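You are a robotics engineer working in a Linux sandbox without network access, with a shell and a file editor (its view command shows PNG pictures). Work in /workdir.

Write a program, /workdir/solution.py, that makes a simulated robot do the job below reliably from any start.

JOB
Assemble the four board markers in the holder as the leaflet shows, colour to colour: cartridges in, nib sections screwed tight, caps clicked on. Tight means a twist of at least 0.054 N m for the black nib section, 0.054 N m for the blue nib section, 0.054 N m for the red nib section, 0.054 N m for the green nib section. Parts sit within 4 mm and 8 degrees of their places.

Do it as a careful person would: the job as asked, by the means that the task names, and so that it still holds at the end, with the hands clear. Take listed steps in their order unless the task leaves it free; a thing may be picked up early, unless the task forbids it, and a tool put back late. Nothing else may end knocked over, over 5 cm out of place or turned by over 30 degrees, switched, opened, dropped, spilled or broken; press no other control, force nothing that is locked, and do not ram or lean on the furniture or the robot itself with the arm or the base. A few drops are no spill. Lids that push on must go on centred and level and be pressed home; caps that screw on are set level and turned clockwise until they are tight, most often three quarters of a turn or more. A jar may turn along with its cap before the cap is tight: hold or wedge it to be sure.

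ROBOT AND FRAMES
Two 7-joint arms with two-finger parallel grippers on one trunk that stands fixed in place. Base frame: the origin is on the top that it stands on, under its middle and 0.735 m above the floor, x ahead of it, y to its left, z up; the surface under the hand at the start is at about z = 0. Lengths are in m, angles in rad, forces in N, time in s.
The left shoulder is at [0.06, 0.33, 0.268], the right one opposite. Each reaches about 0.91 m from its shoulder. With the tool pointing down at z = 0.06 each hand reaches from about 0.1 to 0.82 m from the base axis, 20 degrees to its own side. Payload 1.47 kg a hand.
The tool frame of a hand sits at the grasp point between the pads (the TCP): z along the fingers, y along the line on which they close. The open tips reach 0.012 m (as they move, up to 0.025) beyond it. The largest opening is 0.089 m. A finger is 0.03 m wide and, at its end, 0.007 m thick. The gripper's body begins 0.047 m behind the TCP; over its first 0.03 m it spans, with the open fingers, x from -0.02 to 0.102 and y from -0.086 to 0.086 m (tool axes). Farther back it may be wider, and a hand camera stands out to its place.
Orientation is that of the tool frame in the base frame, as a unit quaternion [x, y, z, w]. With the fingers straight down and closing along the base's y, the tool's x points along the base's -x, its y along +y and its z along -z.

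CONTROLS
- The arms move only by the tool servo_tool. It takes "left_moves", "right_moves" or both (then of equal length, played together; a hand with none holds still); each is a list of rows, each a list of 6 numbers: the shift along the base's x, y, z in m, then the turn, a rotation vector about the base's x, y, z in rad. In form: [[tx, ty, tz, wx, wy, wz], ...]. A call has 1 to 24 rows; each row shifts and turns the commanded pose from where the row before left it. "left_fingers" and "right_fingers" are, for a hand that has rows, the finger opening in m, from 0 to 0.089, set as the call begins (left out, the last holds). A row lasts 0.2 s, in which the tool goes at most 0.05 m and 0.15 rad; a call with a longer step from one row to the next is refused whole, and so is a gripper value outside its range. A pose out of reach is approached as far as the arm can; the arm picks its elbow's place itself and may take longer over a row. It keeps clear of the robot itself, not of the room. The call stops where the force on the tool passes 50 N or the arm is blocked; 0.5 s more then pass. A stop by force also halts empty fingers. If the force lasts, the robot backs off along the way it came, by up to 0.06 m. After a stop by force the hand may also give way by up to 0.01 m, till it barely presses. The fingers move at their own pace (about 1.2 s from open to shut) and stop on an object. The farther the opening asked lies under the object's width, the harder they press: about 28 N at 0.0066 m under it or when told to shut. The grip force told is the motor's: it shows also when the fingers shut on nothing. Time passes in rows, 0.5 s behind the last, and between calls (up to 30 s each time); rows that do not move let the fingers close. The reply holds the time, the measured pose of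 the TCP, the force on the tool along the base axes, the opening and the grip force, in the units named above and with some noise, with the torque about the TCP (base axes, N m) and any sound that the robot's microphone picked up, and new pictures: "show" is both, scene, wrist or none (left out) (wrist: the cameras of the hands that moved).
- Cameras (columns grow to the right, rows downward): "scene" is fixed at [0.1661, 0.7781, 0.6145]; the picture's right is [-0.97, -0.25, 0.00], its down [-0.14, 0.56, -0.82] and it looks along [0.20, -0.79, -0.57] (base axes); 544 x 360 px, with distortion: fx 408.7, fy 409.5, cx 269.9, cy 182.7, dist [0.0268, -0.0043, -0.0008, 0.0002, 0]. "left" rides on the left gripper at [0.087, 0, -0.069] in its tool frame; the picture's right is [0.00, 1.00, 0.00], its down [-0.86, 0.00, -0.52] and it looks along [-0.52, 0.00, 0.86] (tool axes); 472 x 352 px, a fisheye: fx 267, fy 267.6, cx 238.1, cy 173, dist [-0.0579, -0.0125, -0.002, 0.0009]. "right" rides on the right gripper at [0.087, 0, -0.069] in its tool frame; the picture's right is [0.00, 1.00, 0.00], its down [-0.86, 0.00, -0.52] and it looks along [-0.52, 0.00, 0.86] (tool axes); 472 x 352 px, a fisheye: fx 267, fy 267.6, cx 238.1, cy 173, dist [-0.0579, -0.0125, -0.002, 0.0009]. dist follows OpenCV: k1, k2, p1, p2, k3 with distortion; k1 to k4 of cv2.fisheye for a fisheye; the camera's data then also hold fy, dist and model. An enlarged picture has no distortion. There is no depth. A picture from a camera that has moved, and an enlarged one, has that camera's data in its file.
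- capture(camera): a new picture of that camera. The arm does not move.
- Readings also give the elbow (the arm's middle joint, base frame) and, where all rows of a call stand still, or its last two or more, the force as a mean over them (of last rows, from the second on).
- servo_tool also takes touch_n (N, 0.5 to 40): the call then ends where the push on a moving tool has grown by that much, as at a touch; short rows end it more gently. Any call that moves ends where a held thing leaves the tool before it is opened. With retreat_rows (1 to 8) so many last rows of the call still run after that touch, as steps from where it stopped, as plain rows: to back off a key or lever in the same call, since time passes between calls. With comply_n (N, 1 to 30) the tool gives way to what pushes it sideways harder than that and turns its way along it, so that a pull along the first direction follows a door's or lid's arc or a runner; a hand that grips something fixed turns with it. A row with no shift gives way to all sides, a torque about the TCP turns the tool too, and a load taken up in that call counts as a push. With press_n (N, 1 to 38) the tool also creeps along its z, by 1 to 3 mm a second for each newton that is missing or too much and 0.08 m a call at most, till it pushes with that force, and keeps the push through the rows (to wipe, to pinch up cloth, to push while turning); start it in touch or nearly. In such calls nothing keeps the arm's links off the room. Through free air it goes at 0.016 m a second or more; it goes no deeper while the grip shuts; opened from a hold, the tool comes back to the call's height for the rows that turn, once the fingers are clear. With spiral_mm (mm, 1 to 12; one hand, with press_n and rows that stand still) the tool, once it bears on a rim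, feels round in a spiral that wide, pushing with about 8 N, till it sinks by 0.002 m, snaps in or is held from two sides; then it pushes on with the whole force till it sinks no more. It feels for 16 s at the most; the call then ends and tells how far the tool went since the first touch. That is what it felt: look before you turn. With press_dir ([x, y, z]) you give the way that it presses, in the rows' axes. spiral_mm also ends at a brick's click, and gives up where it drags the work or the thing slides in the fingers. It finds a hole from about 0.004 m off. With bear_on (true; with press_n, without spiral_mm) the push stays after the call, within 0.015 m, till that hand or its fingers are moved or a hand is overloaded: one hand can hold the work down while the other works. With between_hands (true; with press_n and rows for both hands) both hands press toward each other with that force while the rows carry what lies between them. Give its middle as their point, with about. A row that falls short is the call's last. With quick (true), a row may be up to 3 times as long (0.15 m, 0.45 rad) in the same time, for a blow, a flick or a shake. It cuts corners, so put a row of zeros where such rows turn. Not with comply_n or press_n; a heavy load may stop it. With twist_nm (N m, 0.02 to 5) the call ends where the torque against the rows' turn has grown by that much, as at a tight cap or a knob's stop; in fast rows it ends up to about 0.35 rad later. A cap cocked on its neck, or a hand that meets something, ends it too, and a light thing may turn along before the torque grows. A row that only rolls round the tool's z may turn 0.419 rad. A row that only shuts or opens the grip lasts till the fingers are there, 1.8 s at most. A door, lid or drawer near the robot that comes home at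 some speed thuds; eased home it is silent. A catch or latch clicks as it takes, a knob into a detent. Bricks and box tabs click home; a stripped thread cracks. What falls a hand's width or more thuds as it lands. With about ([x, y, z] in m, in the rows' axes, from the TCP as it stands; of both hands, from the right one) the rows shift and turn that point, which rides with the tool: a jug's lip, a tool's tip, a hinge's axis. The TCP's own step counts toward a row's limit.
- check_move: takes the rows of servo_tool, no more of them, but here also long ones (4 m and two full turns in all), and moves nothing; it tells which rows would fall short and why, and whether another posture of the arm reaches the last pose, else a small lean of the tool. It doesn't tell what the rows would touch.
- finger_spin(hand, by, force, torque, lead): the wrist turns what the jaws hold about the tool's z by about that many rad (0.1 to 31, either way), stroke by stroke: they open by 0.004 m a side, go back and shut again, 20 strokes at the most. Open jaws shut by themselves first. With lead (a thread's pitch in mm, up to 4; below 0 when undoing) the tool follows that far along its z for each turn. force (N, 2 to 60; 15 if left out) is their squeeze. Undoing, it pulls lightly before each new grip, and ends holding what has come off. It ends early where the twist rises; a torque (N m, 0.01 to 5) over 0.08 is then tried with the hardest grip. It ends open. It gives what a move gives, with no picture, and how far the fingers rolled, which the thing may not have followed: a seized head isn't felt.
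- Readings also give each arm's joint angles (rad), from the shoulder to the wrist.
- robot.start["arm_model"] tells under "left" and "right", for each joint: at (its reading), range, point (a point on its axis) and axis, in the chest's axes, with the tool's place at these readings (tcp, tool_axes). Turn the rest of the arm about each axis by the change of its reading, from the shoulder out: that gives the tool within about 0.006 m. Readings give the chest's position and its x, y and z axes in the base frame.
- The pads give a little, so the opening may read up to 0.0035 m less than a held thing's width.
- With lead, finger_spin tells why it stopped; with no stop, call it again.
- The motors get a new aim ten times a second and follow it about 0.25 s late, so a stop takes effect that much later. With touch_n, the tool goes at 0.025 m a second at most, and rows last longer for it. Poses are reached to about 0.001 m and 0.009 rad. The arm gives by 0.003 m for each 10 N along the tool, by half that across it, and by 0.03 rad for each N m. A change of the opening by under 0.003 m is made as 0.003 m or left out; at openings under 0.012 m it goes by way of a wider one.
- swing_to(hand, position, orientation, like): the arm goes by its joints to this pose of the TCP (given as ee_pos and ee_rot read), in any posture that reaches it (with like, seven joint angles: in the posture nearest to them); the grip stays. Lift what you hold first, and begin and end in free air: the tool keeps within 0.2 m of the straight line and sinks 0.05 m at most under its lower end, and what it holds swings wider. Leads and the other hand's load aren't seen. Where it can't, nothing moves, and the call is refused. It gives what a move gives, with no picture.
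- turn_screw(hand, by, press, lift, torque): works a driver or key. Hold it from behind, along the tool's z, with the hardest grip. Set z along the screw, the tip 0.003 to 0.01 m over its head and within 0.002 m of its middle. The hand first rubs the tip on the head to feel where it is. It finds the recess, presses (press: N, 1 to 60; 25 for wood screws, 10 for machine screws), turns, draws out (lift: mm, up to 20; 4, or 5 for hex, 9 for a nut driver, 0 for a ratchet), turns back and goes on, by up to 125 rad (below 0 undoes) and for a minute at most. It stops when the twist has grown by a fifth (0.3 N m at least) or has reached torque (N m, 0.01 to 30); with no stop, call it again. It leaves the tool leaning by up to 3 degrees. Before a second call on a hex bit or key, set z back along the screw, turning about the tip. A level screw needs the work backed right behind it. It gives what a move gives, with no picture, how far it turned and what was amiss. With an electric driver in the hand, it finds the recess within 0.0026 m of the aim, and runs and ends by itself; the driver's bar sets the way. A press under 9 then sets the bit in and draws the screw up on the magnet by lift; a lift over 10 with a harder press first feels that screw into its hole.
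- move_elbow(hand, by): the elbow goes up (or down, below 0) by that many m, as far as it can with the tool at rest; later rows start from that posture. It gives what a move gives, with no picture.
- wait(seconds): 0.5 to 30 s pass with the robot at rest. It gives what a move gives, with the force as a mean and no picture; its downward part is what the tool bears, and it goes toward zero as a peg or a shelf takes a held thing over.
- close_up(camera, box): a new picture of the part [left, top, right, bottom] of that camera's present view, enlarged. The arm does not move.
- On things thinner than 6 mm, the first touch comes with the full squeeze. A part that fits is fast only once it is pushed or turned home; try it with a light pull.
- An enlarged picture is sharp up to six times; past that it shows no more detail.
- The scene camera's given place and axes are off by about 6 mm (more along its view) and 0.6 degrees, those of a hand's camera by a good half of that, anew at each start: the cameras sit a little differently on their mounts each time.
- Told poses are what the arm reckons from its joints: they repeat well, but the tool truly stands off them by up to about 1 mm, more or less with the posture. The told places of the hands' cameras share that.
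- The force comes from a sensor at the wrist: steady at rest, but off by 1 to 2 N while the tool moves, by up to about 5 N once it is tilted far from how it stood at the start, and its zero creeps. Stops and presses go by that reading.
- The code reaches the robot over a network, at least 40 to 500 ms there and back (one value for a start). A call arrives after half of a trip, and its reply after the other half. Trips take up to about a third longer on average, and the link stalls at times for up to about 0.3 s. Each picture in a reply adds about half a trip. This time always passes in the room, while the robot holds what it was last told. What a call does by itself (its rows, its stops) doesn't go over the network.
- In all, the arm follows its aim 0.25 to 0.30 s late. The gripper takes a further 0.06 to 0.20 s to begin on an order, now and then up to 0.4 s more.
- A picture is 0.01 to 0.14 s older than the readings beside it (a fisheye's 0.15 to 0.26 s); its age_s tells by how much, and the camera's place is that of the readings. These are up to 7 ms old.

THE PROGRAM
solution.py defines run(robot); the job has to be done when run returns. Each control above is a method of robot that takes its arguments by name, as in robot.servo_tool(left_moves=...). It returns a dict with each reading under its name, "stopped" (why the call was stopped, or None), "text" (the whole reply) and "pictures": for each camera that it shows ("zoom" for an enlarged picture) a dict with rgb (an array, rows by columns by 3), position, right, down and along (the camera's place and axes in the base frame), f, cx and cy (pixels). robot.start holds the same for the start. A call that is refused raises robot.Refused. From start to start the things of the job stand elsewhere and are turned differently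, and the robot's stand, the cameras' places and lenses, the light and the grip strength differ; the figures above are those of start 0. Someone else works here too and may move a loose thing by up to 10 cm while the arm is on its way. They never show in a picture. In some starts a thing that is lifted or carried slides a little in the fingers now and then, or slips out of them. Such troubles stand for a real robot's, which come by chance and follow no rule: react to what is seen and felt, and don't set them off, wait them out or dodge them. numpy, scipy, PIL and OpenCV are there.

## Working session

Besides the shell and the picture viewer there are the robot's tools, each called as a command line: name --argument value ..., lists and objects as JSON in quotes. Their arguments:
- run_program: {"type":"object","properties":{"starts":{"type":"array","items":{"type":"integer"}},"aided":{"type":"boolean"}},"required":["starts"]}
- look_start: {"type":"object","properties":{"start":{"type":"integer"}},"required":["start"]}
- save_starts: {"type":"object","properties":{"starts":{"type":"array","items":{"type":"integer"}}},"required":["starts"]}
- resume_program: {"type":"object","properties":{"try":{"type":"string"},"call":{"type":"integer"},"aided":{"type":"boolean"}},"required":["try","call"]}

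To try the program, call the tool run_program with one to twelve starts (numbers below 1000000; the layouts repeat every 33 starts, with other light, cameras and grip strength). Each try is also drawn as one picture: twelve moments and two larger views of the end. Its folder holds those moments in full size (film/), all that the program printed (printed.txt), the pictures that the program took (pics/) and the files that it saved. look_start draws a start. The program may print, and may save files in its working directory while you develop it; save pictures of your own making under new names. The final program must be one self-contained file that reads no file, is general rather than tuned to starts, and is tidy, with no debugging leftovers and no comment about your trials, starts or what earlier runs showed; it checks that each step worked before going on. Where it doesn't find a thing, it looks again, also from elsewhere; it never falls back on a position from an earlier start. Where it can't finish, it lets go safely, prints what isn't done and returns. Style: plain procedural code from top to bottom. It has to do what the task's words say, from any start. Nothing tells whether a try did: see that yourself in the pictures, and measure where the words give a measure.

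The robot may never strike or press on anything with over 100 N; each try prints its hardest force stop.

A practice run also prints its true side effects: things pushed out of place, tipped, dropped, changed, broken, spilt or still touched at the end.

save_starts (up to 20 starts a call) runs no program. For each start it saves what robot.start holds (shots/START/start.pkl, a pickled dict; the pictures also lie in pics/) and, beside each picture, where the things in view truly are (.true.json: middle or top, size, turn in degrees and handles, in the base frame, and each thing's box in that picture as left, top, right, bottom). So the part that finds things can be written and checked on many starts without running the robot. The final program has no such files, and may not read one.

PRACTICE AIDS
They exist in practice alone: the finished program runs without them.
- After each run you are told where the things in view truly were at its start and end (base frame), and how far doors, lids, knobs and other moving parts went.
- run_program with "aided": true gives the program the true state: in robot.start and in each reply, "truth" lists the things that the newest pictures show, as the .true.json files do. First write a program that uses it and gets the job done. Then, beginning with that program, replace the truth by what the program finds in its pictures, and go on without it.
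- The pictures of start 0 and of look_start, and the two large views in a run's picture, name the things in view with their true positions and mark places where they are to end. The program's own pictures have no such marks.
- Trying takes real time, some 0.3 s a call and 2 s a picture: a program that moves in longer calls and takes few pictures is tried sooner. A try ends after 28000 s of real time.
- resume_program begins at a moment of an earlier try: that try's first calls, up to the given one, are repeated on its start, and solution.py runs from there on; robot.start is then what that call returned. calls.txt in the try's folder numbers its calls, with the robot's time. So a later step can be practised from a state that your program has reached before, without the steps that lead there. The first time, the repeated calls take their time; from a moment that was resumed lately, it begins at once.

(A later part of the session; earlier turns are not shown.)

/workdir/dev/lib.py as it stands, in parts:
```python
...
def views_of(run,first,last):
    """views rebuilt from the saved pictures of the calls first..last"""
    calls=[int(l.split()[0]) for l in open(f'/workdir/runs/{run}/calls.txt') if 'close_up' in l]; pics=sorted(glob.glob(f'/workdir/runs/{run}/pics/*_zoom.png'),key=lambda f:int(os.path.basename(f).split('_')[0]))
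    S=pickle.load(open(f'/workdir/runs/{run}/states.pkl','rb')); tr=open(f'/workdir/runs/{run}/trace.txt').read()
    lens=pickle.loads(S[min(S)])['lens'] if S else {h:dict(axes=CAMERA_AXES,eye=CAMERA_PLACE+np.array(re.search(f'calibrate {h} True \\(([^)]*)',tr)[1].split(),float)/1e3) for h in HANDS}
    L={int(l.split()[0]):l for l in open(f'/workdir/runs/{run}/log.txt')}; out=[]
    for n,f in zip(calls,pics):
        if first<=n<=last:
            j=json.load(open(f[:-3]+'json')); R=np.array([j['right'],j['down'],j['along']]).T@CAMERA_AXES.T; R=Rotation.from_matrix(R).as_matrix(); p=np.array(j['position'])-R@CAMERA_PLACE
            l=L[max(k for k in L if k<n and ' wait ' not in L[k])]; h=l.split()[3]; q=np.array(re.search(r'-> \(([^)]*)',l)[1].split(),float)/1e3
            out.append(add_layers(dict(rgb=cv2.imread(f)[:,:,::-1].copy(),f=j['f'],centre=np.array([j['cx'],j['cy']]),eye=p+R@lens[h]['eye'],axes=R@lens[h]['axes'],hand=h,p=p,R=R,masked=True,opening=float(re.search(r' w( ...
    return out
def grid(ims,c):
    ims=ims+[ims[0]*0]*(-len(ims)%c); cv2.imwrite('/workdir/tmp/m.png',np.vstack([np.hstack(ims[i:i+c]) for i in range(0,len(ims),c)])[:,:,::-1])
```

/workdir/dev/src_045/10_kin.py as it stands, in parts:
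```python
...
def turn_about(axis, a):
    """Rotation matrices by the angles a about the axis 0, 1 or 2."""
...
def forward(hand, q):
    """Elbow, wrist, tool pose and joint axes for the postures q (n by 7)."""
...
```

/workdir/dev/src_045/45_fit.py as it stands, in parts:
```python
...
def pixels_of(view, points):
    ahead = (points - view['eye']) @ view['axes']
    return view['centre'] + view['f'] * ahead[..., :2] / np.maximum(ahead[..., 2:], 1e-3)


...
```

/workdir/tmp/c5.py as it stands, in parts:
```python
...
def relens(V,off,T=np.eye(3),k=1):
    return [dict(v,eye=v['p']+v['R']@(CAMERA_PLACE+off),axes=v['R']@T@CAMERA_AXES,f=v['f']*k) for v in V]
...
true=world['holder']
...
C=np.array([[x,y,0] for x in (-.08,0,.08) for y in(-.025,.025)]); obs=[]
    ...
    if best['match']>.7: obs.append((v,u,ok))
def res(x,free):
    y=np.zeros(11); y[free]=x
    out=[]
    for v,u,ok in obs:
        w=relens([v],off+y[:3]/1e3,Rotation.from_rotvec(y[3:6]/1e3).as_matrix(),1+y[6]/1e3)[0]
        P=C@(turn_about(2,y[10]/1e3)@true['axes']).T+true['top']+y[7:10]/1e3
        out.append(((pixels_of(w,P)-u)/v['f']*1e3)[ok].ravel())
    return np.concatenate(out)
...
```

```bash
cd /workdir && export OMP_NUM_THREADS=1 OPENBLAS_NUM_THREADS=1 && python3 - <<'E'
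s=open('tmp/c5.py').read()
s=s[:s.index('def res(')]
s+='''
L={int(l.split()[0]):l for l in open(f'/workdir/runs/{run}/log.txt')}
def qof(v):
    l=L[max(k for k in L if k<v['n'] and ' wait ' not in L[k])]; return np.array(eval(re.search(r' q(\\[[^]]*\\])',l)[1]))
TRUE=np.array(eval(sys.argv[2]))
def res(x,free,fix):
    y=np.zeros(18); y[free]=x
    out=[]
    for v,u,ok in obs:
        q=qof(v); a,b=forward('left',q),forward('left',q+y[11:]/1e3)
        w=dict(v,p=v['p']+b['p'][0]-a['p'][0],R=b['R'][0]@a['R'][0].T@v['R'])
        w=relens([w],off+y[:3]/1e3,Rotation.from_rotvec(y[3:6]/1e3).as_matrix(),1+y[6]/1e3)[0]
        P=C@(turn_about(2,y[10]/1e3)@true['axes']).T+TRUE+y[7:10]/1e3
        out.append(((pixels_of(w,P)-u)/v['f']*1e3)[ok].ravel())
    return np.concatenate(out+[y[:3]/3*.5,y[3:6]/6*.5,y[11:]/30*.5,y[7:10]/fix*.5])
for v,u,ok in obs: print(v['n'],qof(v),np.linalg.norm(forward('left',qof(v))['p'][0]-v['p']).round(4))
base=[0,1,2,3,4,5,7,8,9,10]
for free in [base]+[base+[11+j] for j in range(7)]+[base+list(range(11,18))]:
    r=least_squares(res,np.zeros(len(free)),args=(free,.4)); y=np.zeros(18); y[free]=r.x
    print('rms mrad %.2f'%np.sqrt((r.fun[:-16]**2).mean()),'off',(off*1e3+y[:3]).round(1),'turn',y[3:6].round(1),'top',(y[7:10]).round(1),'yaw',y[10].round(1),'dq',y[11:].round(1))
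'''
open('tmp/c6.py','w').write(s)
E
python3 tmp/c6.py 046_start109 "[.311,.115,.040]"; python3 tmp/c6.py 042_start76 "[.311,.115,.040]"
```

```text
27 [ 0.97 -0.68  0.03  2.4  -0.15  1.01 -1.06] 0.0027
40 [ 1.9  -0.95 -0.1   2.42 -0.28  1.45 -1.29] 0.0028
48 [ 1.06 -0.36  0.16  2.   -0.15  1.89  1.18] 0.0012
53 [ 1.85 -0.75  0.8   2.31 -0.03  2.02  2.33] 0.0018
62 [-0.18 -0.58 -0.04  2.16  0.18  1.5   1.88] 0.0017
65 [-0.1  -1.08  0.58  2.4   0.15  1.45  2.38] 0.0027
69 [ 1.16 -0.49  0.08  2.31 -0.61  1.54  1.19] 0.002
93 [ 0.26 -0.5   0.07  2.28  0.24  1.41  1.32] 0.0017
97 [ 0.5  -0.12  0.28  1.9  -0.03  1.55 -0.27] 0.0029
101 [ 1.03 -0.8  -0.02  2.5  -0.19  1.34 -2.09] 0.0029
rms mrad 3.22 off [ 3.8 -0.  -5.3] turn [  8.5  -6.3 -23.9] top [1.7 3.9 6.4] yaw 0.0 dq [0. 0. 0. 0. 0. 0. 0.]
rms mrad 3.22 off [ 3.8 -0.1 -5.2] turn [  8.5  -6.4 -24. ] top [-0.9  0.8  6.4] yaw -12.5 dq [12.6  0.   0.   0.   0.   0.   0. ]
rms mrad 3.10 off [ 4.7  0.6 -5.2] turn [ 10.1  -7.8 -23.9] top [2.5 3.3 6.6] yaw 0.5 dq [ 0. -5.  0.  0.  0.  0.  0.]
rms mrad 2.06 off [ 4.7  0.3 -3.7] turn [  4.6  -6.  -14.1] top [3.2 5.6 3.1] yaw 0.3 dq [  0.    0.  -13.3   0.    0.    0.    0. ]
rms mrad 3.14 off [ 4.   0.3 -4.9] turn [  9.6  -5.5 -24.3] top [2.9 2.9 5.4] yaw 0.1 dq [ 0.   0.   0.  -3.2  0.   0.   0. ]
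rms mrad 2.05 off [ 2.4 -3.2 -6.4] turn [ -1.3   0.7 -16.3] top [-0.3  2.4  4.7] yaw -6.4 dq [0.  0.  0.  0.  6.3 0.  0. ]
rms mrad 3.08 off [ 4.1  0.8 -5.3] turn [ 11.1  -5.9 -24.3] top [2.9 2.7 4.6] yaw 0.0 dq [ 0.   0.   0.   0.   0.  -3.2  0. ]
rms mrad 3.22 off [ 3.8 -0.9 -5.3] turn [  8.5  -6.3 -33.4] top [1.7 3.9 6.4] yaw 0.0 dq [ 0.   0.   0.   0.   0.   0.  -9.5]
rms mrad 0.49 off [ 3.8 -0.7 -5.8] turn [ 1.4 -0.8 -3.9] top [-0.3  0.2  0.9] yaw -14.8 dq [ 9.6 -1.  -7.8  3.5  5.4 -5.4  7.9]
27 [ 0.97 -0.66  0.02  2.39 -0.15  1.   -1.06] 0.0009
50 [ 1.38 -0.71  0.86  2.24 -0.05  1.94  1.86] 0.0026
55 [ 0.88 -0.47 -0.05  2.04 -0.1   1.85  0.84] 0.0034
59 [-0.69 -0.52 -0.04  2.18  0.15  2.02  2.38] 0.0017
62 [-0.18 -0.59 -0.03  2.18  0.18  1.5   1.88] 0.0032
65 [-0.1  -1.09  0.58  2.41  0.16  1.44  2.38] 0.0029
69 [ 1.16 -0.5   0.08  2.32 -0.61  1.54  1.18] 0.0044
93 [ 0.27 -0.52  0.07  2.33  0.24  1.38  1.33] 0.0029
97 [ 0.51 -0.11  0.27  1.93 -0.03  1.52 -0.27] 0.0033
101 [ 0.99 -0.79  0.01  2.53 -0.17  1.3  -2.1 ] 0.003
rms mrad 0.44 off [ 3.7  3.1 -8.3] turn [-1.1 -3.5  6.1] top [-0.3  1.4  1.4] yaw 0.0 dq [0. 0. 0. 0. 0. 0. 0.]
rms mrad 0.44 off [ 3.7  3.1 -8.3] turn [-1.2 -3.5  6. ] top [-0.8  0.7  1.4] yaw -2.8 dq [2.8 0.  0.  0.  0.  0.  0. ]
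rms mrad 0.39 off [ 3.8  3.5 -8.3] turn [-0.2 -3.7  6.3] top [-0.   1.3  1.5] yaw -0.0 dq [ 0.  -1.4  0.   0.   0.   0.   0. ]
rms mrad 0.42 off [ 3.8  3.1 -8.3] turn [-1.1 -4.1  5.8] top [-0.3  1.3  1.5] yaw -0.3 dq [0.  0.  0.7 0.  0.  0.  0. ]
rms mrad 0.40 off [ 3.7  3.4 -8.1] turn [-0.3 -3.3  6.2] top [0.1 1.1 1.1] yaw -0.1 dq [ 0.  0.  0. -1.  0.  0.  0.]
rms mrad 0.33 off [ 4.4  3.5 -7.9] turn [-0.3 -5.7  6. ] top [-0.   1.7  1.4] yaw 0.3 dq [ 0.   0.   0.   0.  -0.7  0.   0. ]
rms mrad 0.40 off [ 3.6  3.7 -8.3] turn [ 0.3 -3.   6.3] top [0.1 1.1 1. ] yaw -0.2 dq [ 0.   0.   0.   0.   0.  -0.9  0. ]
rms mrad 0.44 off [ 3.7  2.5 -8.4] turn [-1.  -3.4 -2. ] top [-0.3  1.4  1.4] yaw -0.0 dq [ 0.   0.   0.   0.   0.   0.  -8.2]
rms mrad 0.31 off [ 4.2  3.5 -8. ] turn [ 0.8 -5.1  2.2] top [-0.6  0.5  0.9] yaw -3.6 dq [ 3.7  0.3 -0.1  0.3 -0.7 -1.  -4. ]
```

```bash
cd /workdir && cat src/30_motion.py && sed -n 70,140p src/10_kin.py
```

```text
# ---------------------------------------------------------------- moving
def command(name, **arguments):
    """Calls the robot, and keeps its readings and what it has heard."""
    world['reading'] = getattr(world['robot'], name)(**arguments)
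    world['heard'] += ''.join(line for line in world['reading']['text'].splitlines() if 'heard' in line)
    return world['reading']


def reading(hand, name):
    return np.array(world['reading'][hand + '_' + name], float)


def tool_pose(hand):
    return reading(hand, 'ee_pos'), Rotation.from_quat(reading(hand, 'ee_rot')).as_matrix()


def servo(hand, shift=(0, 0, 0), turn=(0, 0, 0), step=0.02, turn_step=0.1, rows=1, opening=None, **options):
    """Moves the tool straight in even rows, and tells why it was stopped, if it was."""
    count = int(max(rows, np.ceil(np.linalg.norm(shift) / step), np.ceil(np.linalg.norm(turn) / turn_step)))
    row = (np.r_[shift, turn] / count).tolist()
    if opening is not None:
        options[hand + '_fingers'] = float(opening)
    for done in range(0, count, 24):
        stopped = command('servo_tool', **{hand + '_moves': [row] * min(24, count - done)}, **options)['stopped']
        if stopped:
            return stopped
    return None


def servo_to(hand, p, R, **options):
    here, axes = tool_pose(hand)
    return servo(hand, p - here, Rotation.from_matrix(R @ axes.T).as_rotvec(), **options)


def settle_at(hand, p, R):
    """Brings the tool to a pose nearby, and tells whether it got there."""
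    for _ in range(3):
        servo_to(hand, p, R)
        if np.linalg.norm(tool_pose(hand)[0] - p) < 0.0007:
            break
    here, axes = tool_pose(hand)
    return np.linalg.norm(here - p) < 0.003 and np.abs(axes - R).max() < 0.04


def set_fingers(hand, opening):
    servo(hand, opening=opening)


def tool_balls(hand):
    """The gripper as it is now, with what it holds."""
    balls, load = gripper_balls(reading(hand, 'grip_width')), world['held'][hand]
    return np.vstack([balls, part_balls(load)]) if load else balls


def upward(R):
    """The steepest way up between the pads, per unit of height."""
    along_pads = UP - R[..., 1] * R[..., 2:, 1]
    return along_pads / along_pads[..., 2:]


def way_up(balls, p, R):
    """The shift that takes the balls above all loose things."""
    return upward(R) * max(TALLEST + 0.015 - (placed(balls, p, R)[:, 2] - balls[:, 3]).min(), 0.001)


def rise_clear(hand):
    """Lifts the tool straight up, above all loose things."""
    return not servo(hand, way_up(tool_balls(hand), *tool_pose(hand)))


def way_is_free(hand, corners, balls, solids, margin):
    """Whether the straight joint moves between the corners keep the margin, or what their two ends have of it."""
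    at_ends = arm_gap(hand, corners[[0, -1]], balls, solids) - 0.003
    for step in (0.25, 0.03):
        q = np.vstack([np.linspace(a, b, int(np.abs(b - a).max() / step) + 2) for a, b in zip(corners, corners[1:])])
        away = np.linalg.norm(q[:, None] - corners[[0, -1]], axis=2)
        needed = np.minimum(margin, (at_ends + 0.03 * away).min(1))
        if not (in_range(corners[1:]).all() and (arm_gap(hand, q, balls, solids) >= needed).all()):
            return False
    return True


def keep_over_board(hand, ways):
    """Which of the ways keep the tool low and over the board, as far as their two ends allow."""
    middle, axes = world['board']
    share = np.linspace(0, 1, 7)[:, None, None, None]
    q = ways[:, :-1] * (1 - share) + ways[:, 1:] * share
    off = np.abs((forward(hand, q.reshape(-1, 7))['p'] - middle) @ axes).reshape(*q.shape[:-1], 3)
    bounds = np.maximum(np.maximum(off[0, 0, 0], off[-1, 0, -1]) + 0.03, [0.15, 0.2, 0.33])
    return (off < bounds).all((0, 2, 3))


def likely_ways(hand, start, goal):
    """Yields sets of ways between two postures, each way as its corner postures, the shorter ones first."""
    yield np.array([[start, goal]])
    for spread in (0.15, 0.3, 0.5, 0.8, 1.1):
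        share = np.sort(world['chance'].uniform(0, 1, (120, 2, 1)), 1)
        aside = world['chance'].normal(0, spread, (120, 1, 7)) + world['chance'].normal(0, spread / 3, (120, 2, 7))
        ways = np.concatenate([np.tile(start, (120, 1, 1)), start + share * (goal - start) + aside,
                               np.tile(goal, (120, 1, 1))], 1)
        tools = forward(hand, ways.reshape(-1, 7))['p'].reshape(120, 4, 3)
        length = np.linalg.norm(np.diff(ways, axis=1), axis=2) + 4 * np.linalg.norm(np.diff(tools, axis=1), axis=2)
        yield ways[np.argsort(length.sum(1))]


def free_ways(hand, start, goal, balls, solids):
    """Yields free ways; with a load, first those from which it would not fall far."""
    for careful in (True, False) if world['held'][hand] else (False,):
        for ways in likely_ways(hand, start, goal):
            for way in ways[keep_over_board(hand, ways)] if careful else ways:
                if way_is_free(hand, way, balls, solids, 0.015):
                    yield way


def swing_along(hand, way):
    """Follows a way in swings that are short enough to keep to it, and that tip a load only a little each."""
    for a, b in zip(way, way[1:]):
        up = forward(hand, np.linspace(a, b, 9))['R'][:, 2]
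        tipping = angle_between(up[:-1], up[1:]).max() * 8 if world['held'][hand] else 0
        for q in np.linspace(a, b, int(max(np.abs(b - a).max() / 1.2, tipping / 0.5)) + 2)[1:]:
            f = forward(hand, q)
            stopped = command('swing_to', hand=hand, position=f['p'][0].tolist(), like=q.tolist(),
                              orientation=Rotation.from_matrix(f['R'][0]).as_quat().tolist())['stopped']
            if stopped:
                return False
    return True


def travel(hand, goal, solids=()):
    """Takes the arm through free air to a posture, and tells whether it got there. If not, the posture is barred."""
    balls, solids = tool_balls(hand), air_solids(hand) + list(solids)
    for attempt in range(3):
        ways = free_ways(hand, reading(hand, 'joint angles'), goal, balls, solids)
        way = next(itertools.islice(ways, attempt, None), None)
        if way is None:
            break
        try:
            return swing_along(hand, way)
        except world['robot'].Refused:
            continue
    world['barred'][hand].append(goal)
    return False


def park(hand):
    """Takes an arm out of the way, minding the other one where it really is."""
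    if np.abs(reading(hand, 'joint angles') - PARKED[hand]).max() < 0.25:
        return True
    return travel(hand, PARKED[hand], robot_solids(hand, reading(OTHER[hand], 'joint angles')))


def go_to(hand, posture):
    """Takes an arm to a posture, once the other one is parked."""
    return park(OTHER[hand]) and travel(hand, posture)
    la, lb = np.linalg.norm(UPPER), np.linalg.norm(FORE)
    c = ((w * w).sum(1) - la * la - lb * lb) / (2 * la * lb)
    q4 = np.arccos(np.clip(c, -1, 1)) + np.arctan2(UPPER[0], UPPER[2]) - np.arctan2(FORE[0], FORE[2])
    r4 = turn_about(1, q4)
    v = unit(UPPER + r4 @ FORE)
    side = np.cross([0, 1.0, 0], v)
    n, y6 = unit(w), r6[:, :, 1]
    ny = (n * y6).sum(1)
    e1 = y6 - n * ny[:, None]
    k = -(r4[:, :, 2] * v).sum(1) * ny / ((r4[:, :, 2] * side).sum(1) * np.linalg.norm(e1, axis=1) + 1e-12)
    ok = (np.abs(c) < 1) & (np.abs(k) < 1)
    q7, r6, q4, r4, v, side, n, e1, k = (a[ok] for a in (q7, r6, q4, r4, v, side, n, unit(e1), k))
    found = []
    for s in (1, -1):
        e = k[:, None] * e1 + s * np.sqrt(1 - k * k)[:, None] * np.cross(n, e1)
        r3 = np.stack([n, e, np.cross(n, e)], 2) @ np.stack([v, side, np.cross(v, side)], 1)
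        m = np.swapaxes(r3 @ r4, 1, 2) @ r6
        q5 = np.arctan2(-m[:, 0, 1], m[:, 1, 1])
        q6 = np.arctan2(-m[:, 2, 0], m[:, 2, 2])
        for t in (1, -1):
            q1 = np.arctan2(t * r3[:, 1, 2], t * r3[:, 0, 2])
            q2 = t * np.arccos(np.clip(r3[:, 2, 2], -1, 1))
            q3 = np.arctan2(t * r3[:, 2, 1], -t * r3[:, 2, 0])
            found.append(np.stack([q1, q2, q3, q4, q5, q6, q7], 1))
    q = np.concatenate(found) * SIGN[hand]
    return q[in_range(q)]


def in_range(q):
    return ((q > Q_LO) & (q < Q_HI)).all(-1)


def slide(hand, q, shift):
    """The postures that a straight shift of the tool leads through from each of q, and whether it gets there."""
    start = forward(hand, q)
    count = int(np.linalg.norm(shift) / 0.02) + 1
    way = []
    for i in range(1, count + 1):
        goal = start['p'] + np.asarray(shift) * i / count
        for _ in range(2):
            f = forward(hand, q)
            pivots = np.stack([np.broadcast_to(SHOULDER[hand], goal.shape)] * 3
                              + [f['elbow'], f['wrist'], f['wrist'], f['p']], 1)
            jacobian = np.concatenate([np.cross(f['axes'], f['p'][:, None] - pivots), f['axes']], 2)
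            error = np.c_[goal - f['p'], 0.5 * np.cross(f['R'], start['R'], axis=1).sum(2)]
            normal = np.swapaxes(jacobian, 1, 2) @ jacobian + 1e-3 * np.eye(6)
            q = q + (jacobian @ np.linalg.solve(normal, error[:, :, None]))[:, :, 0]
        way.append(q)
    arrived = np.linalg.norm(forward(hand, q)['p'] - goal, axis=1) < 0.0005
    return np.array(way), arrived & in_range(np.array(way)).all(0)


def strain(hand, q):
    """How awkward the postures are: near a joint's limit, elbow low, or links twisted."""
    margin = np.minimum(q - Q_LO, Q_HI - q)
    return (4 * (np.maximum(0, 0.6 - margin) ** 2).sum(1) + 3 * (0.57 - forward(hand, q)['elbow'][:, 2])
            + 0.25 * np.abs(q[:, 2]) + 0.1 * np.abs(q[:, 4]))
```

```bash
cd /workdir && cat src/70_handle.py
```

```text
# ---------------------------------------------------------------- taking and putting
def feel_to(hand, p, R, force=5, step=0.005):
    """Goes straight to a pose unless something is touched on the way, and tells how far off it ended."""
    servo_to(hand, p, R, step=step, touch_n=force)
    return np.linalg.norm(tool_pose(hand)[0] - p)


def still_held(hand):
    """Whether the hand has its load; a lost one is struck from what is held."""
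    load = world['held'][hand]
    if load and abs(reading(hand, 'grip_width') - load['width']) > 0.004:
        world['held'][hand] = None
    return bool(world['held'][hand])


def let_go(hand, opening):
    set_fingers(hand, opening)
    world['held'][hand] = None
    rise_clear(hand)


def see_again(hand, part):
    """A loose part's exact place as the hand sees it from just above, or None if it isn't there."""
    views = [close_up(hand, part['base'] + part['axis'] * SHAPES[part['kind']]['spot'] * 1.5, 0.05)]
    for shift, turn in ((0.003, 0.1), (0.001, 0.03)):
        part = fit_part(part, views, np.eye(3), (shift, shift, 0, 0, 0, turn))
    return part if part['match'] > FAIR_MATCH else None


def come_down(stance):
    """Brings the open fingers down to a loose part.

    Tells that they are 'there', that the part is 'gone' from its place, or that the hand is 'blocked'.
    """
    hand, load, p, R = (stance[key] for key in ('hand', 'load', 'p', 'R'))
    name, hover = (load['kind'], load['colour']), upward(R) * 0.05
    set_fingers(hand, stance['opening'])
    if not go_to(hand, stance['above']):
        return 'blocked'
    if feel_to(hand, p + hover, R) < 0.005:
        before, part = world['parts'][name], see_again(hand, world['parts'][name])
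        if not part or np.linalg.norm(middle_of(part) - middle_of(before)) > 0.005:
            return 'gone'
        world['parts'][name] = part
        R = turn_about(2, np.arcsin(np.cross(before['axis'], part['axis'])[2])) @ R
        p = part['base'] - R @ load['base']
        if (settle_at(hand, p + hover, R) and feel_to(hand, p + hover / 2, R, 3) < 0.003
                and settle_at(hand, p + hover / 2, R) and feel_to(hand, p, R, 3, 0.003) < 0.0025):
            return 'there'
    world['barred'][hand].append(stance['above'])
    return 'blocked'


def take(stance):
    """Takes a part up into free air. Tells that it is 'held', or why not."""
    hand, load = stance['hand'], stance['load']
    name, outcome = (load['kind'], load['colour']), come_down(stance)
    if outcome != 'there':
        return outcome
    set_fingers(hand, 0)
    p, R = tool_pose(hand)
    base = (world['parts'][name]['base'] - p) @ R
    world['held'][hand] = dict(load, base=np.array([base[0], load['base'][1], base[2]]))
    if still_held(hand):
        servo(hand, upward(R) * 0.025, step=0.008)
        rise_clear(hand)
    if not still_held(hand):
        set_fingers(hand, stance['opening'])
        return 'gone'
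    del world['parts'][name]
    return 'held'


def drag(stance):
    """Slides a lying part along under the finger tips, as long as it goes with ease."""
    hand, steps = stance['hand'], int(np.ceil(np.linalg.norm(stance['shift']) / 0.008))
    if come_down(stance) == 'there' and servo(hand, -upward(stance['R']) * 0.008, step=0.001, touch_n=1.5):
        free = reading(hand, 'ft_force')
        for _ in range(steps):
            servo(hand, stance['shift'] / steps, step=0.002, press_n=max(free[2], 0) + 2, press_dir=[0, 0, -1])
            if np.linalg.norm((reading(hand, 'ft_force') - free)[:2]) > 6:
                break
        servo(hand, upward(stance['R']) * 0.01, step=0.003)


def fit_in_hand(load, views):
    """The load's pose in the tool frame: as it was taken, unless the views clearly show that it has slid or swung."""
    lens = world['lens'][views[0]['hand']]
    views = [dict(view, eye=lens['eye'], axes=lens['axes']) for view in views]
    axes = frame(load['axis'], [0, 1, 0])
    pivot = (np.array([0, 0, fingertip(load['width']) - 0.012]) - load['base']) @ load['axis']
    swings = [0.005] if is_long(load['kind']) else [0.05, 0.2, 0.2]
    fits = [fit_part(load, views, axes, (0.0003, 0.0008, 0.003, swing, 0.004, 0), pivot) for swing in swings]
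    fit = max(fits, key=lambda fit: fit['match'])
    fit = fit_part(fit, views, axes, (0.0003, 0.0003, 0.001, swings[0] / 3, 0.004, 0), pivot)
    moved = np.linalg.norm(fit['base'] - load['base']) > 0.0025 or angle_between(fit['axis'], load['axis']) > 0.17
    gain = fit['match'] - part_match(load, views, load['base'][None], load['axis'][None])[0]
    return fit if moved and gain > 0.2 and not seen_end_on(load) else load


def seen_end_on(load):
    """Whether the camera looks at a short load much along its axis."""
    return not is_long(load['kind']) and angle_between(CAMERA_PLACE - load['base'], load['axis']) < 0.95


def fit_target(name, view, by_holder):
    """A part's seat by the view of the holder or of what the part goes onto, or None if that isn't where it was."""
    kind, colour = name
    seat = seat_pose(name)['base']
    if by_holder:
        holder = fit_holder(world['holder'], [view], (0.002, 0.002, 1e-6, 0.01))
        shift, seen = holder['top'] + holder['axes'][:, 0] * holder['holes'][colour] - seat, holder['match'] > 0.25
    else:
        below = world['parts']['nib' if kind == 'cap' else 'barrel', colour]
        sight = frame(middle_of(below) - view['eye'], view['R'][:, 1])
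        below = fit_part(below, [view], sight, (0.002, 0.002, 0, 0, 0, 0.01))
        shift, seen = below['base'] + below['axis'] * length_of(below['kind']) - seat, below['match'] > FAIR_MATCH
    if not seen or np.linalg.norm(shift[:2]) > 0.003:
        return None
    across = unit(np.cross(UP, seat - view['eye']))
    return seat + (shift * [1, 1, 0] if is_long(kind) else 0.75 * (shift @ across) * across)


def aim(hand, name):
    """Comes down over a part's seat. Tells whether it got there, and the seat as it is seen from there, or None."""
    kind, load, (p, R) = name[0], world['held'][hand], tool_pose(hand)
    views = [close_up(hand, middle_of(in_base_frame(load, p, R)), 0.012 + 0.6 * length_of(kind))]
    entry = seat_pose(name)['base'] + UP * SHAPES[kind]['entry']
    hover = entry + UP * 0.3 * length_of(kind) - R @ fit_in_hand(load, views)['base']
    if feel_to(hand, hover, R, 3) > 0.005 or not still_held(hand):
        return False, None
    views.append(close_up(hand, entry, 0.07))
    world['held'][hand] = fit_in_hand(load, views)
    if seen_end_on(load):
        return True, fit_target(name, close_up(hand, np.r_[entry[:2], world['holder']['top'][2]], 0.1), True)
    return True, fit_target(name, views[1], kind == 'barrel')


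def touch_down(hand, p, beyond):
    """Lowers the load till it touches; tells how far the tool then is above a place, or None if it touched nothing."""
    touched = servo(hand, -UP * (tool_pose(hand)[0][2] - p[2] + beyond), step=0.002, touch_n=2)
    return tool_pose(hand)[0][2] - p[2] if touched and still_held(hand) else None


def hop_on(hand, p, R):
    """Sets a nib section down at one place after another until it sinks onto the neck; tells whether it did.

    One that ends at the same height everywhere is on the neck too, and has only slid in the fingers.
    """
    over, heights = UP * (SHAPES['nib']['entry'] + 0.006), []
    hops = [radius * heading(np.pi * i * (count - 1) / count)
            for radius, count in ((0.0017, 7), (0.0036, 9), (0, 1)) for i in range(count)]
    for hop in hops:
        heights.append(touch_down(hand, p, 0.009))
        if heights[-1] is None or heights[-1] > over[2]:
            return False
        if heights[-1] < 0.004 or (len(heights) > 6 and np.ptp(heights[-7:]) < 0.003 and heights[-1] < 0.012):
            return True
        servo(hand, over - UP * heights[-1], step=0.005)
        settle_at(hand, p + hop + over, R)
    return False


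def feel_in(hand, p, entry):
    """Lowers the load, feeling round for the opening if it meets a rim; tells whether it is caught there."""
    for _ in range(3):
        height = touch_down(hand, p, 0.025)
        if height is None or height > entry + 0.006:
            return False
        if height < 0.004 or 'snap' in world['heard']:
            return True
        servo(hand, rows=4, press_n=4, spiral_mm=4, press_dir=[0, 0, -1])
        off = tool_pose(hand)[0] - p
        if off[2] < 0.004 or off[2] > height - 0.002:
            break
    return off[2] < entry / 2 + 0.002 and np.linalg.norm(off[:2]) < 0.007 and still_held(hand)


def lower_in(hand, seat):
    """Lowers the load upright to its seat, and tells whether it is caught there.

    A cap that goes on freely stops just short of it, lest it click while the fingers hold it askew.
    """
    load, R = world['held'][hand], tool_pose(hand)[1]
    R = turn_between(R @ load['axis'], UP) @ R
    entry, p = SHAPES[load['kind']]['entry'], seat - R @ load['base']
    if angle_between(R[:, 2], tool_pose(hand)[1][:, 2]) > 0.15 or not settle_at(hand, p + UP * (entry + 0.008), R):
        return False
    world['heard'] = ''
    if load['kind'] == 'cap' and feel_to(hand, p + UP * 0.004, R, 2, 0.002) < 0.003:
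        return True
    return hop_on(hand, p, R) if load['kind'] == 'nib' else feel_in(hand, p, entry)


def set_in(hand):
    """Sets the held part in its place in the holder and lets go of it; tells whether it did."""
    name, looked = (world['held'][hand]['kind'], world['held'][hand]['colour']), False
    for _ in range(4):
        stance = still_held(hand) and best_stance(hand, world['held'][hand], seat_pose(name))
        if not stance:
            return False
        if go_to(hand, stance['above']) and still_held(hand):
            there, seat = aim(hand, name)
            if there and looked and seat is None:
                seat = seat_pose(name)['base']
            if seat is not None and lower_in(hand, seat):
                let_go(hand, stance['opening'])
                note_seated(name)
                return True
            if looked:
                world['barred'][hand].append(stance['above'])
            rise_clear(hand)
            looked = still_held(hand) and look_for_holder()
    return False


def lay_down(hand, goals):
    """Lays the held part down in the first of the poses that the hand can reach, and lets go of it there.

    One that has slid up between the fingers is let go as low as they can get.
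    """
    for height, goal in itertools.product((0.003, 0.015, 0.04, 0.07), goals):
        raised = dict(goal, base=goal['base'] + UP * height)
        stance = still_held(hand) and best_stance(hand, world['held'][hand], raised)
        if stance and go_to(hand, stance['above']) and still_held(hand):
            if feel_to(hand, stance['p'] + UP * 0.008, stance['R']) < 0.005:
                feel_to(hand, stance['p'] - UP * (height + 0.005), stance['R'], 2, 0.002)
                let_go(hand, stance['opening'])
                return
            rise_clear(hand)


def good_places(stance):
    """Open places where a part, taken in this stance, can be laid down such that it can then be set in with ease."""
    name, found = (stance['load']['kind'], stance['load']['colour']), []
    for goal in open_places(name):
        if len(found) < 2 and best_stance(stance['hand'], stance['load'], goal):
            plan = plan_move(ways_to_take(goal, True), seat_pose(name))
            if plan and plan['cost'] < EASY:
                found.append(goal)
    return found


def plan_take(name):
    """The stance for taking a part and, if it lies too badly to be set in straight away, the places to lay it first."""
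    part = world['parts'][name]
    direct = plan_move(ways_to_take(part, True), seat_pose(name))
    if not direct or direct['cost'] > EASY:
        for stance in ways_to_take(part, False)[:3]:
            goals = good_places(stance) if not direct or stance['cost'] < direct['cost'] - 7 else []
            if goals:
                return stance, goals
    return direct, []


def bring_in(name):
    """Takes a part to its place in the holder; tells whether it is there."""
    lift_bars()
    misses = impasses = 0
    for _ in range(25):
        world['leeway'] = 0.04 * impasses
        place, (stance, goals) = middle_of(world['parts'][name]), plan_take(name)
        dragging = (misses > 1 or not stance) and plan_drag(world['parts'][name])
        if dragging:
            stance, misses = dragging, 0
            drag(stance)
        elif not stance:
            lift_bars()
            impasses += 1
        elif take(stance) == 'held':
            if not goals and set_in(stance['hand']):
                return True
            lay_down(stance['hand'], goals + open_places(name))
            if still_held(stance['hand']):
                return False
            place, misses = tool_pose(stance['hand'])[0], 0
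        else:
            misses += 1
        if stance:
            rise_clear(stance['hand'])
        if impasses > 3 or not look_for(name, place):
            return False
    return False
```

```bash
cd /workdir && cat src/80_top.py src/90_job.py
```

```text
# ---------------------------------------------------------------- working on a marker from above
# The twist, in N m, at which a nib section is taken as tight; the job asks for 0.054.
TWIST = 0.09


def free_rolls(stance):
    """The least and the greatest angle to which the tool can roll all the way down to a stance, or None."""
    hand, above, rolls = stance['hand'], stance['above'], np.linspace(-4, 4, 81)
    shoulder = SHOULDER[OTHER[hand]]
    solids = room_solids() + robot_solids(hand) + [rod(shoulder, shoulder + UP * 0.02, 0.125, True)]
    start, free = forward(hand, above), True
    for posture in slide(hand, above[None], stance['p'] - start['p'][0])[0][:, 0]:
        q = posture + np.outer(rolls * np.sign(start['axes'][0, 6, 2]), np.eye(7)[6])
        free &= (np.abs(q[:, 6]) < 2.1) & (arm_gap(hand, q, gripper_balls(stance['opening']), solids) > 0.015)
    stretches = ndimage.label(free)[0]
    return rolls[stretches == stretches[40]][[0, -1]] if free[39:42].all() else None


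def stance_on_top(part, opening):
    """The best stance with the fingers straight down over a seated part. A hand that has failed there counts less."""
    load = dict(part, base=UP * (fingertip(opening) + NIB_SHOULDER), axis=-UP)
    options = []
    for hand, azimuth in itertools.product(HANDS, np.arange(8) * np.pi / 4):
        R = frame(-UP, heading(azimuth))
        failures = len(world['barred'][hand])
        pose = dict(load=load, p=part['base'] - R @ load['base'], R=R, opening=opening, cost=2 * failures)
        for stance in postures_for(hand, pose, 3):
            rolls = free_rolls(stance)
            if rolls is not None:
                cost = stance['cost'] - 0.5 * np.ptp(rolls) + 0.2 * abs(rolls.mean())
                options.append(dict(stance, rolls=rolls, cost=cost))
    return cheapest(options)


def give_up(stance):
    """Takes the hand up from a stance in which it has failed, and bars that."""
    world['barred'][stance['hand']].append(stance['above'])
    rise_clear(stance['hand'])


def roll_to(stance, roll, p):
    """Takes the tool to a place, and rolls it the direct way to an angle that is counted from the stance."""
    here, R = tool_pose(stance['hand'])
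    now = np.arctan2(*(R @ stance['R'].T)[[1, 0], 0])
    now += 2 * np.pi * np.round((np.mean(stance['rolls']) - now) / (2 * np.pi))
    servo(stance['hand'], p - here, UP * (roll - now), turn_step=0.14 if np.linalg.norm(p - here) > 0.003 else 0.4)
    return settle_at(stance['hand'], p, turn_about(2, roll) @ stance['R'])


def look_down_on(stance, part):
    """A seated part's pose as the hand sees it from above in two rolls, or None if it isn't there."""
    hover, middle = stance['p'] + UP * 0.055, np.mean(stance['rolls'])
    if feel_to(stance['hand'], hover, tool_pose(stance['hand'])[1]) > 0.005:
        return None
    views = []
    for roll in np.clip([middle - 1.1, middle + 1.1], *stance['rolls']):
        roll_to(stance, roll, hover)
        views.append(close_up(stance['hand'], middle_of(part), 0.04))
    for shift, turn in ((0.002, 0.03), (0.0007, 0.015)):
        part = fit_part(part, views, np.eye(3), (shift, shift, shift, turn, turn, 0))
    return part if part['match'] > (0.55 if part['kind'] == 'cap' else FAIR_MATCH) else None


def come_over(name, opening):
    """Brings a hand over a seated part; returns its stance and the part's exact pose, or None if it isn't there."""
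    for attempt in range(2):
        stance = stance_on_top(world['parts'][name], opening)
        if stance:
            set_fingers(stance['hand'], opening)
            part = go_to(stance['hand'], stance['above']) and look_down_on(stance, world['parts'][name])
            if part:
                return stance, part
            give_up(stance)
        if attempt == 0:
            look_for_holder()
    return None


def bear_down(hand, p, force):
    """Builds up or eases off a push on what is under the tool, over a place; tells whether that went without a stop."""
    start = reading(hand, 'ft_force')[2]
    return not any(servo(hand, (p - tool_pose(hand)[0]) * [1, 1, 0], rows=4, press_n=max(push, 1))
                   for push in np.linspace(start, force, int(abs(force - start) / 9) + 2)[1:].tolist() + [force])


def stroke(stance, p, angle, force, **options):
    """Grips the nib section and turns it clockwise while pressing it down, which keeps the barrel from turning along.

    Tells whether the twist ended the turn.
    """
    hand = stance['hand']
    set_fingers(hand, 0.008)
    stopped = bear_down(hand, p, force) and servo(hand, turn=-UP * angle, press_n=force, **options)
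    bear_down(hand, p, 1)
    set_fingers(hand, stance['opening'])
    return 'torque' in str(stopped)


def tighten(stance, p):
    """Sets the finger tips on the nib section's shoulder and turns it hard; tells whether the twist was reached."""
    hand, angle = stance['hand'], min(np.ptp(stance['rolls']), 1.5)
    roll_to(stance, np.mean(stance['rolls']) + angle / 2, p)
    set_fingers(hand, 0.018)
    servo(hand, -UP * 0.004, step=0.001, touch_n=2)
    return stroke(stance, p, angle, 32, turn_step=0.07, twist_nm=TWIST)


def screw_tight(name):
    """Screws a seated nib section down until the twist is reached. Tells 'done', 'failed' or that it is 'gone'."""
    found = come_over(name, 0.028)
    if not found:
        return 'gone'
    stance, nib = found
    hand, sweep = stance['hand'], np.ptp(stance['rolls'])
    home = seat_pose(name)['base'][2] - SHAPES['nib']['home']
    for least in (SHAPES['nib']['home'], 0, 0):
        p = np.r_[(nib['base'] + nib['axis'] * NIB_SHOULDER)[:2], home + NIB_SHOULDER + fingertip(0) + 0.002]
        depth = max(nib['base'][2] - home, least)
        settle_at(hand, p + UP * (depth + 0.035), tool_pose(hand)[1])
        if feel_to(hand, p + UP * depth, tool_pose(hand)[1], 3) > 0.003:
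            break
        for to_go in np.arange(depth, -0.001, -0.93 * THREAD_PITCH * sweep / (2 * np.pi)):
            roll_to(stance, stance['rolls'][1], p + UP * max(to_go, 0))
            stroke(stance, p, sweep, 14 if to_go < depth else 6, turn_step=0.25)
        stops = 0
        for _ in range(5):
            stops += stops < 2 and tighten(stance, p)
        nib = look_down_on(stance, world['parts'][name])
        if not nib:
            break
        if stops == 2 and nib['base'][2] < home + 0.003:
            rise_clear(hand)
            note_seated(name, SHAPES['nib']['home'])
            return 'done'
    give_up(stance)
    return 'failed'


def click_on(name):
    """Presses a seated cap home with the shut fingers. Tells 'done', 'failed' or that it is 'gone'."""
    found = come_over(name, 0.028)
    if not found:
        return 'gone'
    stance, cap = found
    hand, R = stance['hand'], tool_pose(stance['hand'])[1]
    top, earlier = cap['base'] + cap['axis'] * length_of('cap') + UP * fingertip(0), world['heard']
    set_fingers(hand, 0)
    if settle_at(hand, top + UP * 0.008, R):
        feel_to(hand, top - UP * 0.004, R, 2, 0.002)
        bear_down(hand, top, 18)
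        if world['heard'] == earlier:
            bear_down(hand, top, 30)
        bear_down(hand, top, 1)
    servo(hand, UP * 0.02)
    set_fingers(hand, stance['opening'])
    cap = look_down_on(stance, cap)
    home = seat_pose(name)['base'][2] - SHAPES['cap']['home']
    if cap and cap['base'][2] < home + (0.0035 if 'snap' in world['heard'] else 0.001):
        rise_clear(hand)
        note_seated(name, SHAPES['cap']['home'])
        return 'done'
    give_up(stance)
    return 'failed'


def check_standing(name):
    """Looks whether a barrel or a cartridge has sunk into its place. Tells 'done' or that it is 'gone'."""
    note_seated(name, SHAPES[name[0]]['home'])
    part = world['parts'][name]
    top = part['base'] + UP * length_of(name[0])
    hand = min(HANDS, key=lambda hand: np.linalg.norm(tool_pose(hand)[0] - top))
    views = [close_up(hand, top - UP * 0.02, 0.05)]
    for attempt in range(2):
        matches = [fit_part(part, [view], np.eye(3), (0.0015, 0.0015, 0, 0, 0, 0))['match'] for view in views]
        if max(matches, default=0) > (0.7 if name[0] == 'cartridge' else 0.4):
            return 'done'
        if attempt == 0 and look_for_holder():
            part = world['parts'][name]
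            views = look_round(part['base'] + UP * (length_of(name[0]) - 0.02), 0.3, 0.05)
    return 'gone'
# ---------------------------------------------------------------- the job
def fit_in(name):
    """Brings one part in and, if it is a nib section or a cap, fastens it; tells whether that worked.

    A part that is nowhere to be seen may be in its place after all, so that is checked as well.
    """
    finish = {'nib': screw_tight, 'cap': click_on}.get(name[0], check_standing)
    if name not in world['parts'] and not look_for(name, world['board'][0]):
        return False
    for _ in range(5):
        if 'sunk' not in world['parts'][name]:
            if not bring_in(name) and (name in world['parts'] or any(world['held'].values())):
                return False
            lift_bars()
            note_seated(name)
        outcome = finish(name)
        if outcome == 'done':
            return True
        if outcome == 'gone' and not look_for(name, world['parts'][name]['base']):
            note_seated(name)
    return False


def assemble(steps):
    """Does the steps in their order, and strikes off each one that is done."""
    for hand in HANDS:
        servo(hand, UP * max(0.001, 0.34 - tool_pose(hand)[0][2]), step=0.04)
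    if calibrate('right') and calibrate('left') and take_stock():
        while steps and fit_in(steps[0]):
            steps.pop(0)


def withdraw(hand):
    """Puts down what the hand may still hold, and takes it out of the way."""
    load = world['held'][hand]
    places = open_places((load['kind'], load['colour'])) if load else []
    lay_down(hand, places)
    if still_held(hand):
        if places:
            servo(hand, (middle_of(places[0]) - tool_pose(hand)[0]) * [1, 1, 0], touch_n=5)
        servo(hand, -UP * tool_pose(hand)[0][2], step=0.005, touch_n=3)
        let_go(hand, load['width'] + 0.01)
    rise_clear(hand)
    park(hand)


def run(robot):
    """Does the job, clears both hands away, and says what is left undone."""
    world.update(robot=robot, reading=robot.start, heard='', leeway=0, parts={}, held=dict.fromkeys(HANDS),
                 chance=np.random.default_rng(0))
    lift_bars()
    world['lens'] = {hand: read_lens(hand) for hand in HANDS}
    steps = list(itertools.product(KINDS, COLOURS))
    try:
        assemble(steps)
    except Exception as trouble:
        print('The work had to stop:', repr(trouble))
    for hand in HANDS:
        withdraw(hand)
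    if steps:
        print('Not done:', ', '.join(f'{colour} {kind}' for kind, colour in steps))
    else:
        print('All four markers are assembled.')
```

```bash
cd /workdir && nproc && ls -d runs/03[5-9]_* runs/04* | awk -F_ '{print $1}' | uniq -c && sed -n 60,110p dev/trace.py | cut -c1-260 && sed -n 1,50p src/50_find.py
```

```text
2
     12 runs/035
      4 runs/036
      1 runs/037
     12 runs/038
      6 runs/039
     12 runs/040
     12 runs/041
     12 runs/042
     12 runs/043
     12 runs/044
     12 runs/045
      1 runs/046
_wrap('take_stock', after=lambda r: _say('stock', r, 'holder', world.get('holder', {}).get('match'), 'missing', [n for n in itertools.product(KINDS, COLOURS) if n not in world['parts']], [round(float(p['match']), 2) for p in world['parts'].values()]))
def _conf(r, p):
    q = world['parts'][p['kind'], p['colour']] if r else _T['last']
    _say('confirm', p['colour'], p['kind'], r, f"{p['match']:.2f}->{q['match']:.2f}", _mm(middle_of(q)), f"up{q['axis'][2]:.1f}", _err(q)); r or _tile(_T['views'][0], [q], 'rejected')
_wrap('confirm', after=_conf)
_wrap('fit_in', before=lambda n: (_check(), _say('==', *n)), after=lambda r, n: r or (_check(), _say('FAILED', *n)))
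_wrap('take', before=lambda s: _say('take', _st(s)), after=lambda r, s: r == 'held' or _say('TAKE', r))
_wrap('see_again', after=lambda r, h, p: (_say('see', f"{_T['last']['match']:.2f}", 'moved', _mm(middle_of(_T['last']) - middle_of(p)), _err(_T['last'])), _tile(_T['views'][0], [_T['last']], 'see'), _keep('see')))
def _rel(p):
    a, b = (_T['truth'].get(p['colour'] + n) for n in (' nib section', ' barrel'))
    if p['kind'] != 'nib' or not (a and b): return ''
    rel = a['yaw'] - b['yaw']; return f"rel {(_T.setdefault('rel' + p['colour'], rel) - rel + 180) % 360 - 180:.0f}"
def _fih(r, l, v):
    p, R = v[-1]['p'], v[-1]['R']; fit = _T['last']; _T['hand'] = in_base_frame(r, p, R)
    if len(v) < 2: return
    _T['last'] = l; _T['views'] = v; _keep('hand')
    t = _T['truth'].get(l['colour'] + ' ' + _TN[l['kind']])
    _say('in hand', f"{fit['match']:.2f}/{part_match(l, [dict(w, **{k: world['lens'][w['hand']][k] for k in ('eye', 'axes')}) for w in v], l['base'][None], l['axis'][None])[0]:.2f}", 'FIT' if r is not l else 'nom', _mm(fit['base'] - l['base']), f"turn {np.cros
_wrap('fit_in_hand', after=_fih)
_wrap('fit_target', after=lambda r, n, v, bh: (_say('target', f"holder {_T['hm']:.2f}" if bh else f"{_T['last']['match']:.2f} " + _err(_T['last']), None if r is None else _mm(r - seat_pose(n)['base'])), _tile(v, [_T['hand'], _T['last']], 'aim'), _keep('target'
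_wrap('lower_in', after=lambda r, h, s: _say('lower_in' if r else 'LOWER_IN FAILED', _mm(in_base_frame(world['held'][h], *tool_pose(h))['base'] - s) if world['held'][h] else 'lost'))
_wrap('look_down_on', after=lambda r, s, p: (_say('top', f"{_T['last']['match']:.2f}", _mm(_T['last']['base'] - seat_pose((p['kind'], p['colour']))['base']), _T['last']['axis'][:2].round(3), _err(_T['last']), 'rolls', np.round(s['rolls'], 1), s['hand'], _rel(p
_wrap('fit_holder', after=lambda r, *a: _T.update(hm=r['match']))
_wrap('drag', before=lambda s: _say('DRAG', _st(s), _mm(s['shift'])))
_wrap('come_down', after=lambda r, s: r == 'there' or _say('COME_DOWN', r))
_fh = find_holder
def find_holder(views):
    r = _fh(views)
    if 'holder' in world: _T['last'] = r; _T['views'] = views[:6]; len(views) < 7 and _keep('holder'); _say('find_holder', r and round(r['match'], 2))
    return r
_wrap('look_for', before=lambda n, p: _say('LOOK_FOR', *n), after=lambda r, n, p: r or _say('NOT FOUND'))
_wrap('look_for_holder', before=lambda: _say('LOOK_FOR_HOLDER', _mm(world['holder']['top'])), after=lambda r: _say('holder', r, _mm(world['holder']['top'])))
_wrap('lay_down', before=lambda h, g: _say('LAY_DOWN'))
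_wrap('travel', after=lambda r, *a: r or _say('TRAVEL FAILED'))
_wrap('check_standing', after=lambda r, n: _say('stands' if r == 'done' else 'STANDS NOT', f"{_T['last']['match']:.2f}", _err(_T['last'])))
_wrap('screw_tight', before=_check, after=lambda r, n: _say('screw', r))
_wrap('click_on', before=_check, after=lambda r, n: _say('click', r))
_wrap('stroke', before=lambda s, p, a, f, **k: _T.update(z=tool_pose(s['hand'])[0][2] - p[2]), after=lambda r, s, p, a, f, **k: f > 20 and _say('stroke', f, 'stopped' if r else 'free', f"from {_T['z'] * 1e3:.1f} to {(tool_pose(s['hand'])[0][2] - p[2]) * 1e3:.1
def _dump():
    open('log.txt', 'w').write('\n'.join(_T['log']) + '\n')
    pickle.dump(_T.get('states'), open('states.pkl', 'wb'))
    if KEEP: pickle.dump(_T.get('kept'), open('kept.pkl', 'wb'))
    t = _T['tiles']
    for i in range(0, len(t), 20):
        s = t[i:i + 20]; s = s + [s[0] * 0] * (-len(s) % 5)
        cv2.imwrite(f'sheet{i // 20}.jpg', np.vstack([np.hstack(s[j:j + 5]) for j in range(0, len(s), 5)])[:, :, ::-1])
    _say('real', round(time.time() - _T['t0']), 'sim', _T['t'])
KEEP = True
RESUME = None
_run = run
def run(robot):
# ---------------------------------------------------------------- finding things
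GOOD_MATCH = 0.45
FAIR_MATCH = 0.3


def spots(views, colour, height, count):
    """The places at a height where the views agree on a small patch of the colour, the clearest first."""
    x, y = np.meshgrid(np.arange(-0.08, 0.64, 0.003), np.arange(-0.3, 0.82, 0.003))
    grid = np.stack([x, y, np.full(x.shape, height)], 2)
    values = np.array([sample(view, colour, grid) for view in views])
    seen = np.isfinite(values).sum(0)
    shared = np.where(seen > 1, np.nansum(values, 0) - np.nan_to_num(values).max(0) / 2, 0) / np.maximum(seen - 0.5, 1)
    patch = ndimage.gaussian_filter(shared, 1.5) - ndimage.gaussian_filter(shared, 7)
    peaks = (patch == ndimage.maximum_filter(patch, 7)) & (patch > 0.1)
    places = grid[peaks][np.argsort(-patch[peaks])]
    return [place for place in places if len(showing(views, place)) > 1][:count]


def find_holder(views):
    """The holder's pose and the colours of its holes, found by its red tag or at its last place, or None."""
    guesses = [(1, world['holder'])] if 'holder' in world else []
    axes = np.repeat(turn_about(2, np.arange(180) * np.pi / 90), 4, 0)
    for tag in spots(views, 'red', 0.037, 8):
        tops = tag - (axes @ np.tile([[[x], [TAG_PLACE], [0]] for x in HOLE_PLACES], (180, 1, 1)))[:, :, 0]
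        scores = holder_match(showing(views, tag), tops, axes, coarse=True)
        guesses += [(scores[i], dict(top=tops[i], axes=axes[i])) for i in np.argsort(-scores)[:2]]
    found = []
    for _, holder in sorted(guesses, key=lambda guess: -guess[0])[:4]:
        near = showing(views, holder['top']) or views
        holder = fit_holder(holder, near, (0.003, 0.003, 0.004, 0.03))
        tags = holder['top'] + np.array([[x, TAG_PLACE, 0] for x in HOLE_PLACES]) @ holder['axes'].T
        looks = np.nansum([[sample(view, colour, tags[None])[0] for colour in COLOURS] for view in views], 0)
        order = max(itertools.permutations(range(4)), key=lambda slots: looks[range(4), slots].sum())
        if holder['match'] > GOOD_MATCH and looks[range(4), order].min() > 0.5:
            found.append(dict(holder, holes={colour: HOLE_PLACES[slot] for colour, slot in zip(COLOURS, order)}))
    return max(found, key=lambda holder: holder['match'], default=None)


def resting_axes(kind):
    """Groups of the directions that a part's axis may have at rest, each with the height of its spot."""
    spot, dip = SHAPES[kind]['spot'], SHAPES[kind]['dip']
    lying = np.array([heading(a) * np.cos(dip) - UP * np.sin(dip) for a in np.arange(24) * np.pi / 12])
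    groups = [(lying, SHAPES[kind]['rest'] - spot * np.sin(dip)), (UP[None], spot + 0.003)]
    return groups + [(-UP[None], spot)] if kind == 'cap' else groups


def odd_axes(kind):
    """Such groups for a part that leans on something, or lies or stands on a rack or on the holder."""
    sloping = np.array([heading(a) * np.cos(slope) + UP * np.sin(slope)
                        for a in np.arange(24) * np.pi / 12 for slope in np.arange(-3, 4) * 0.28])
```

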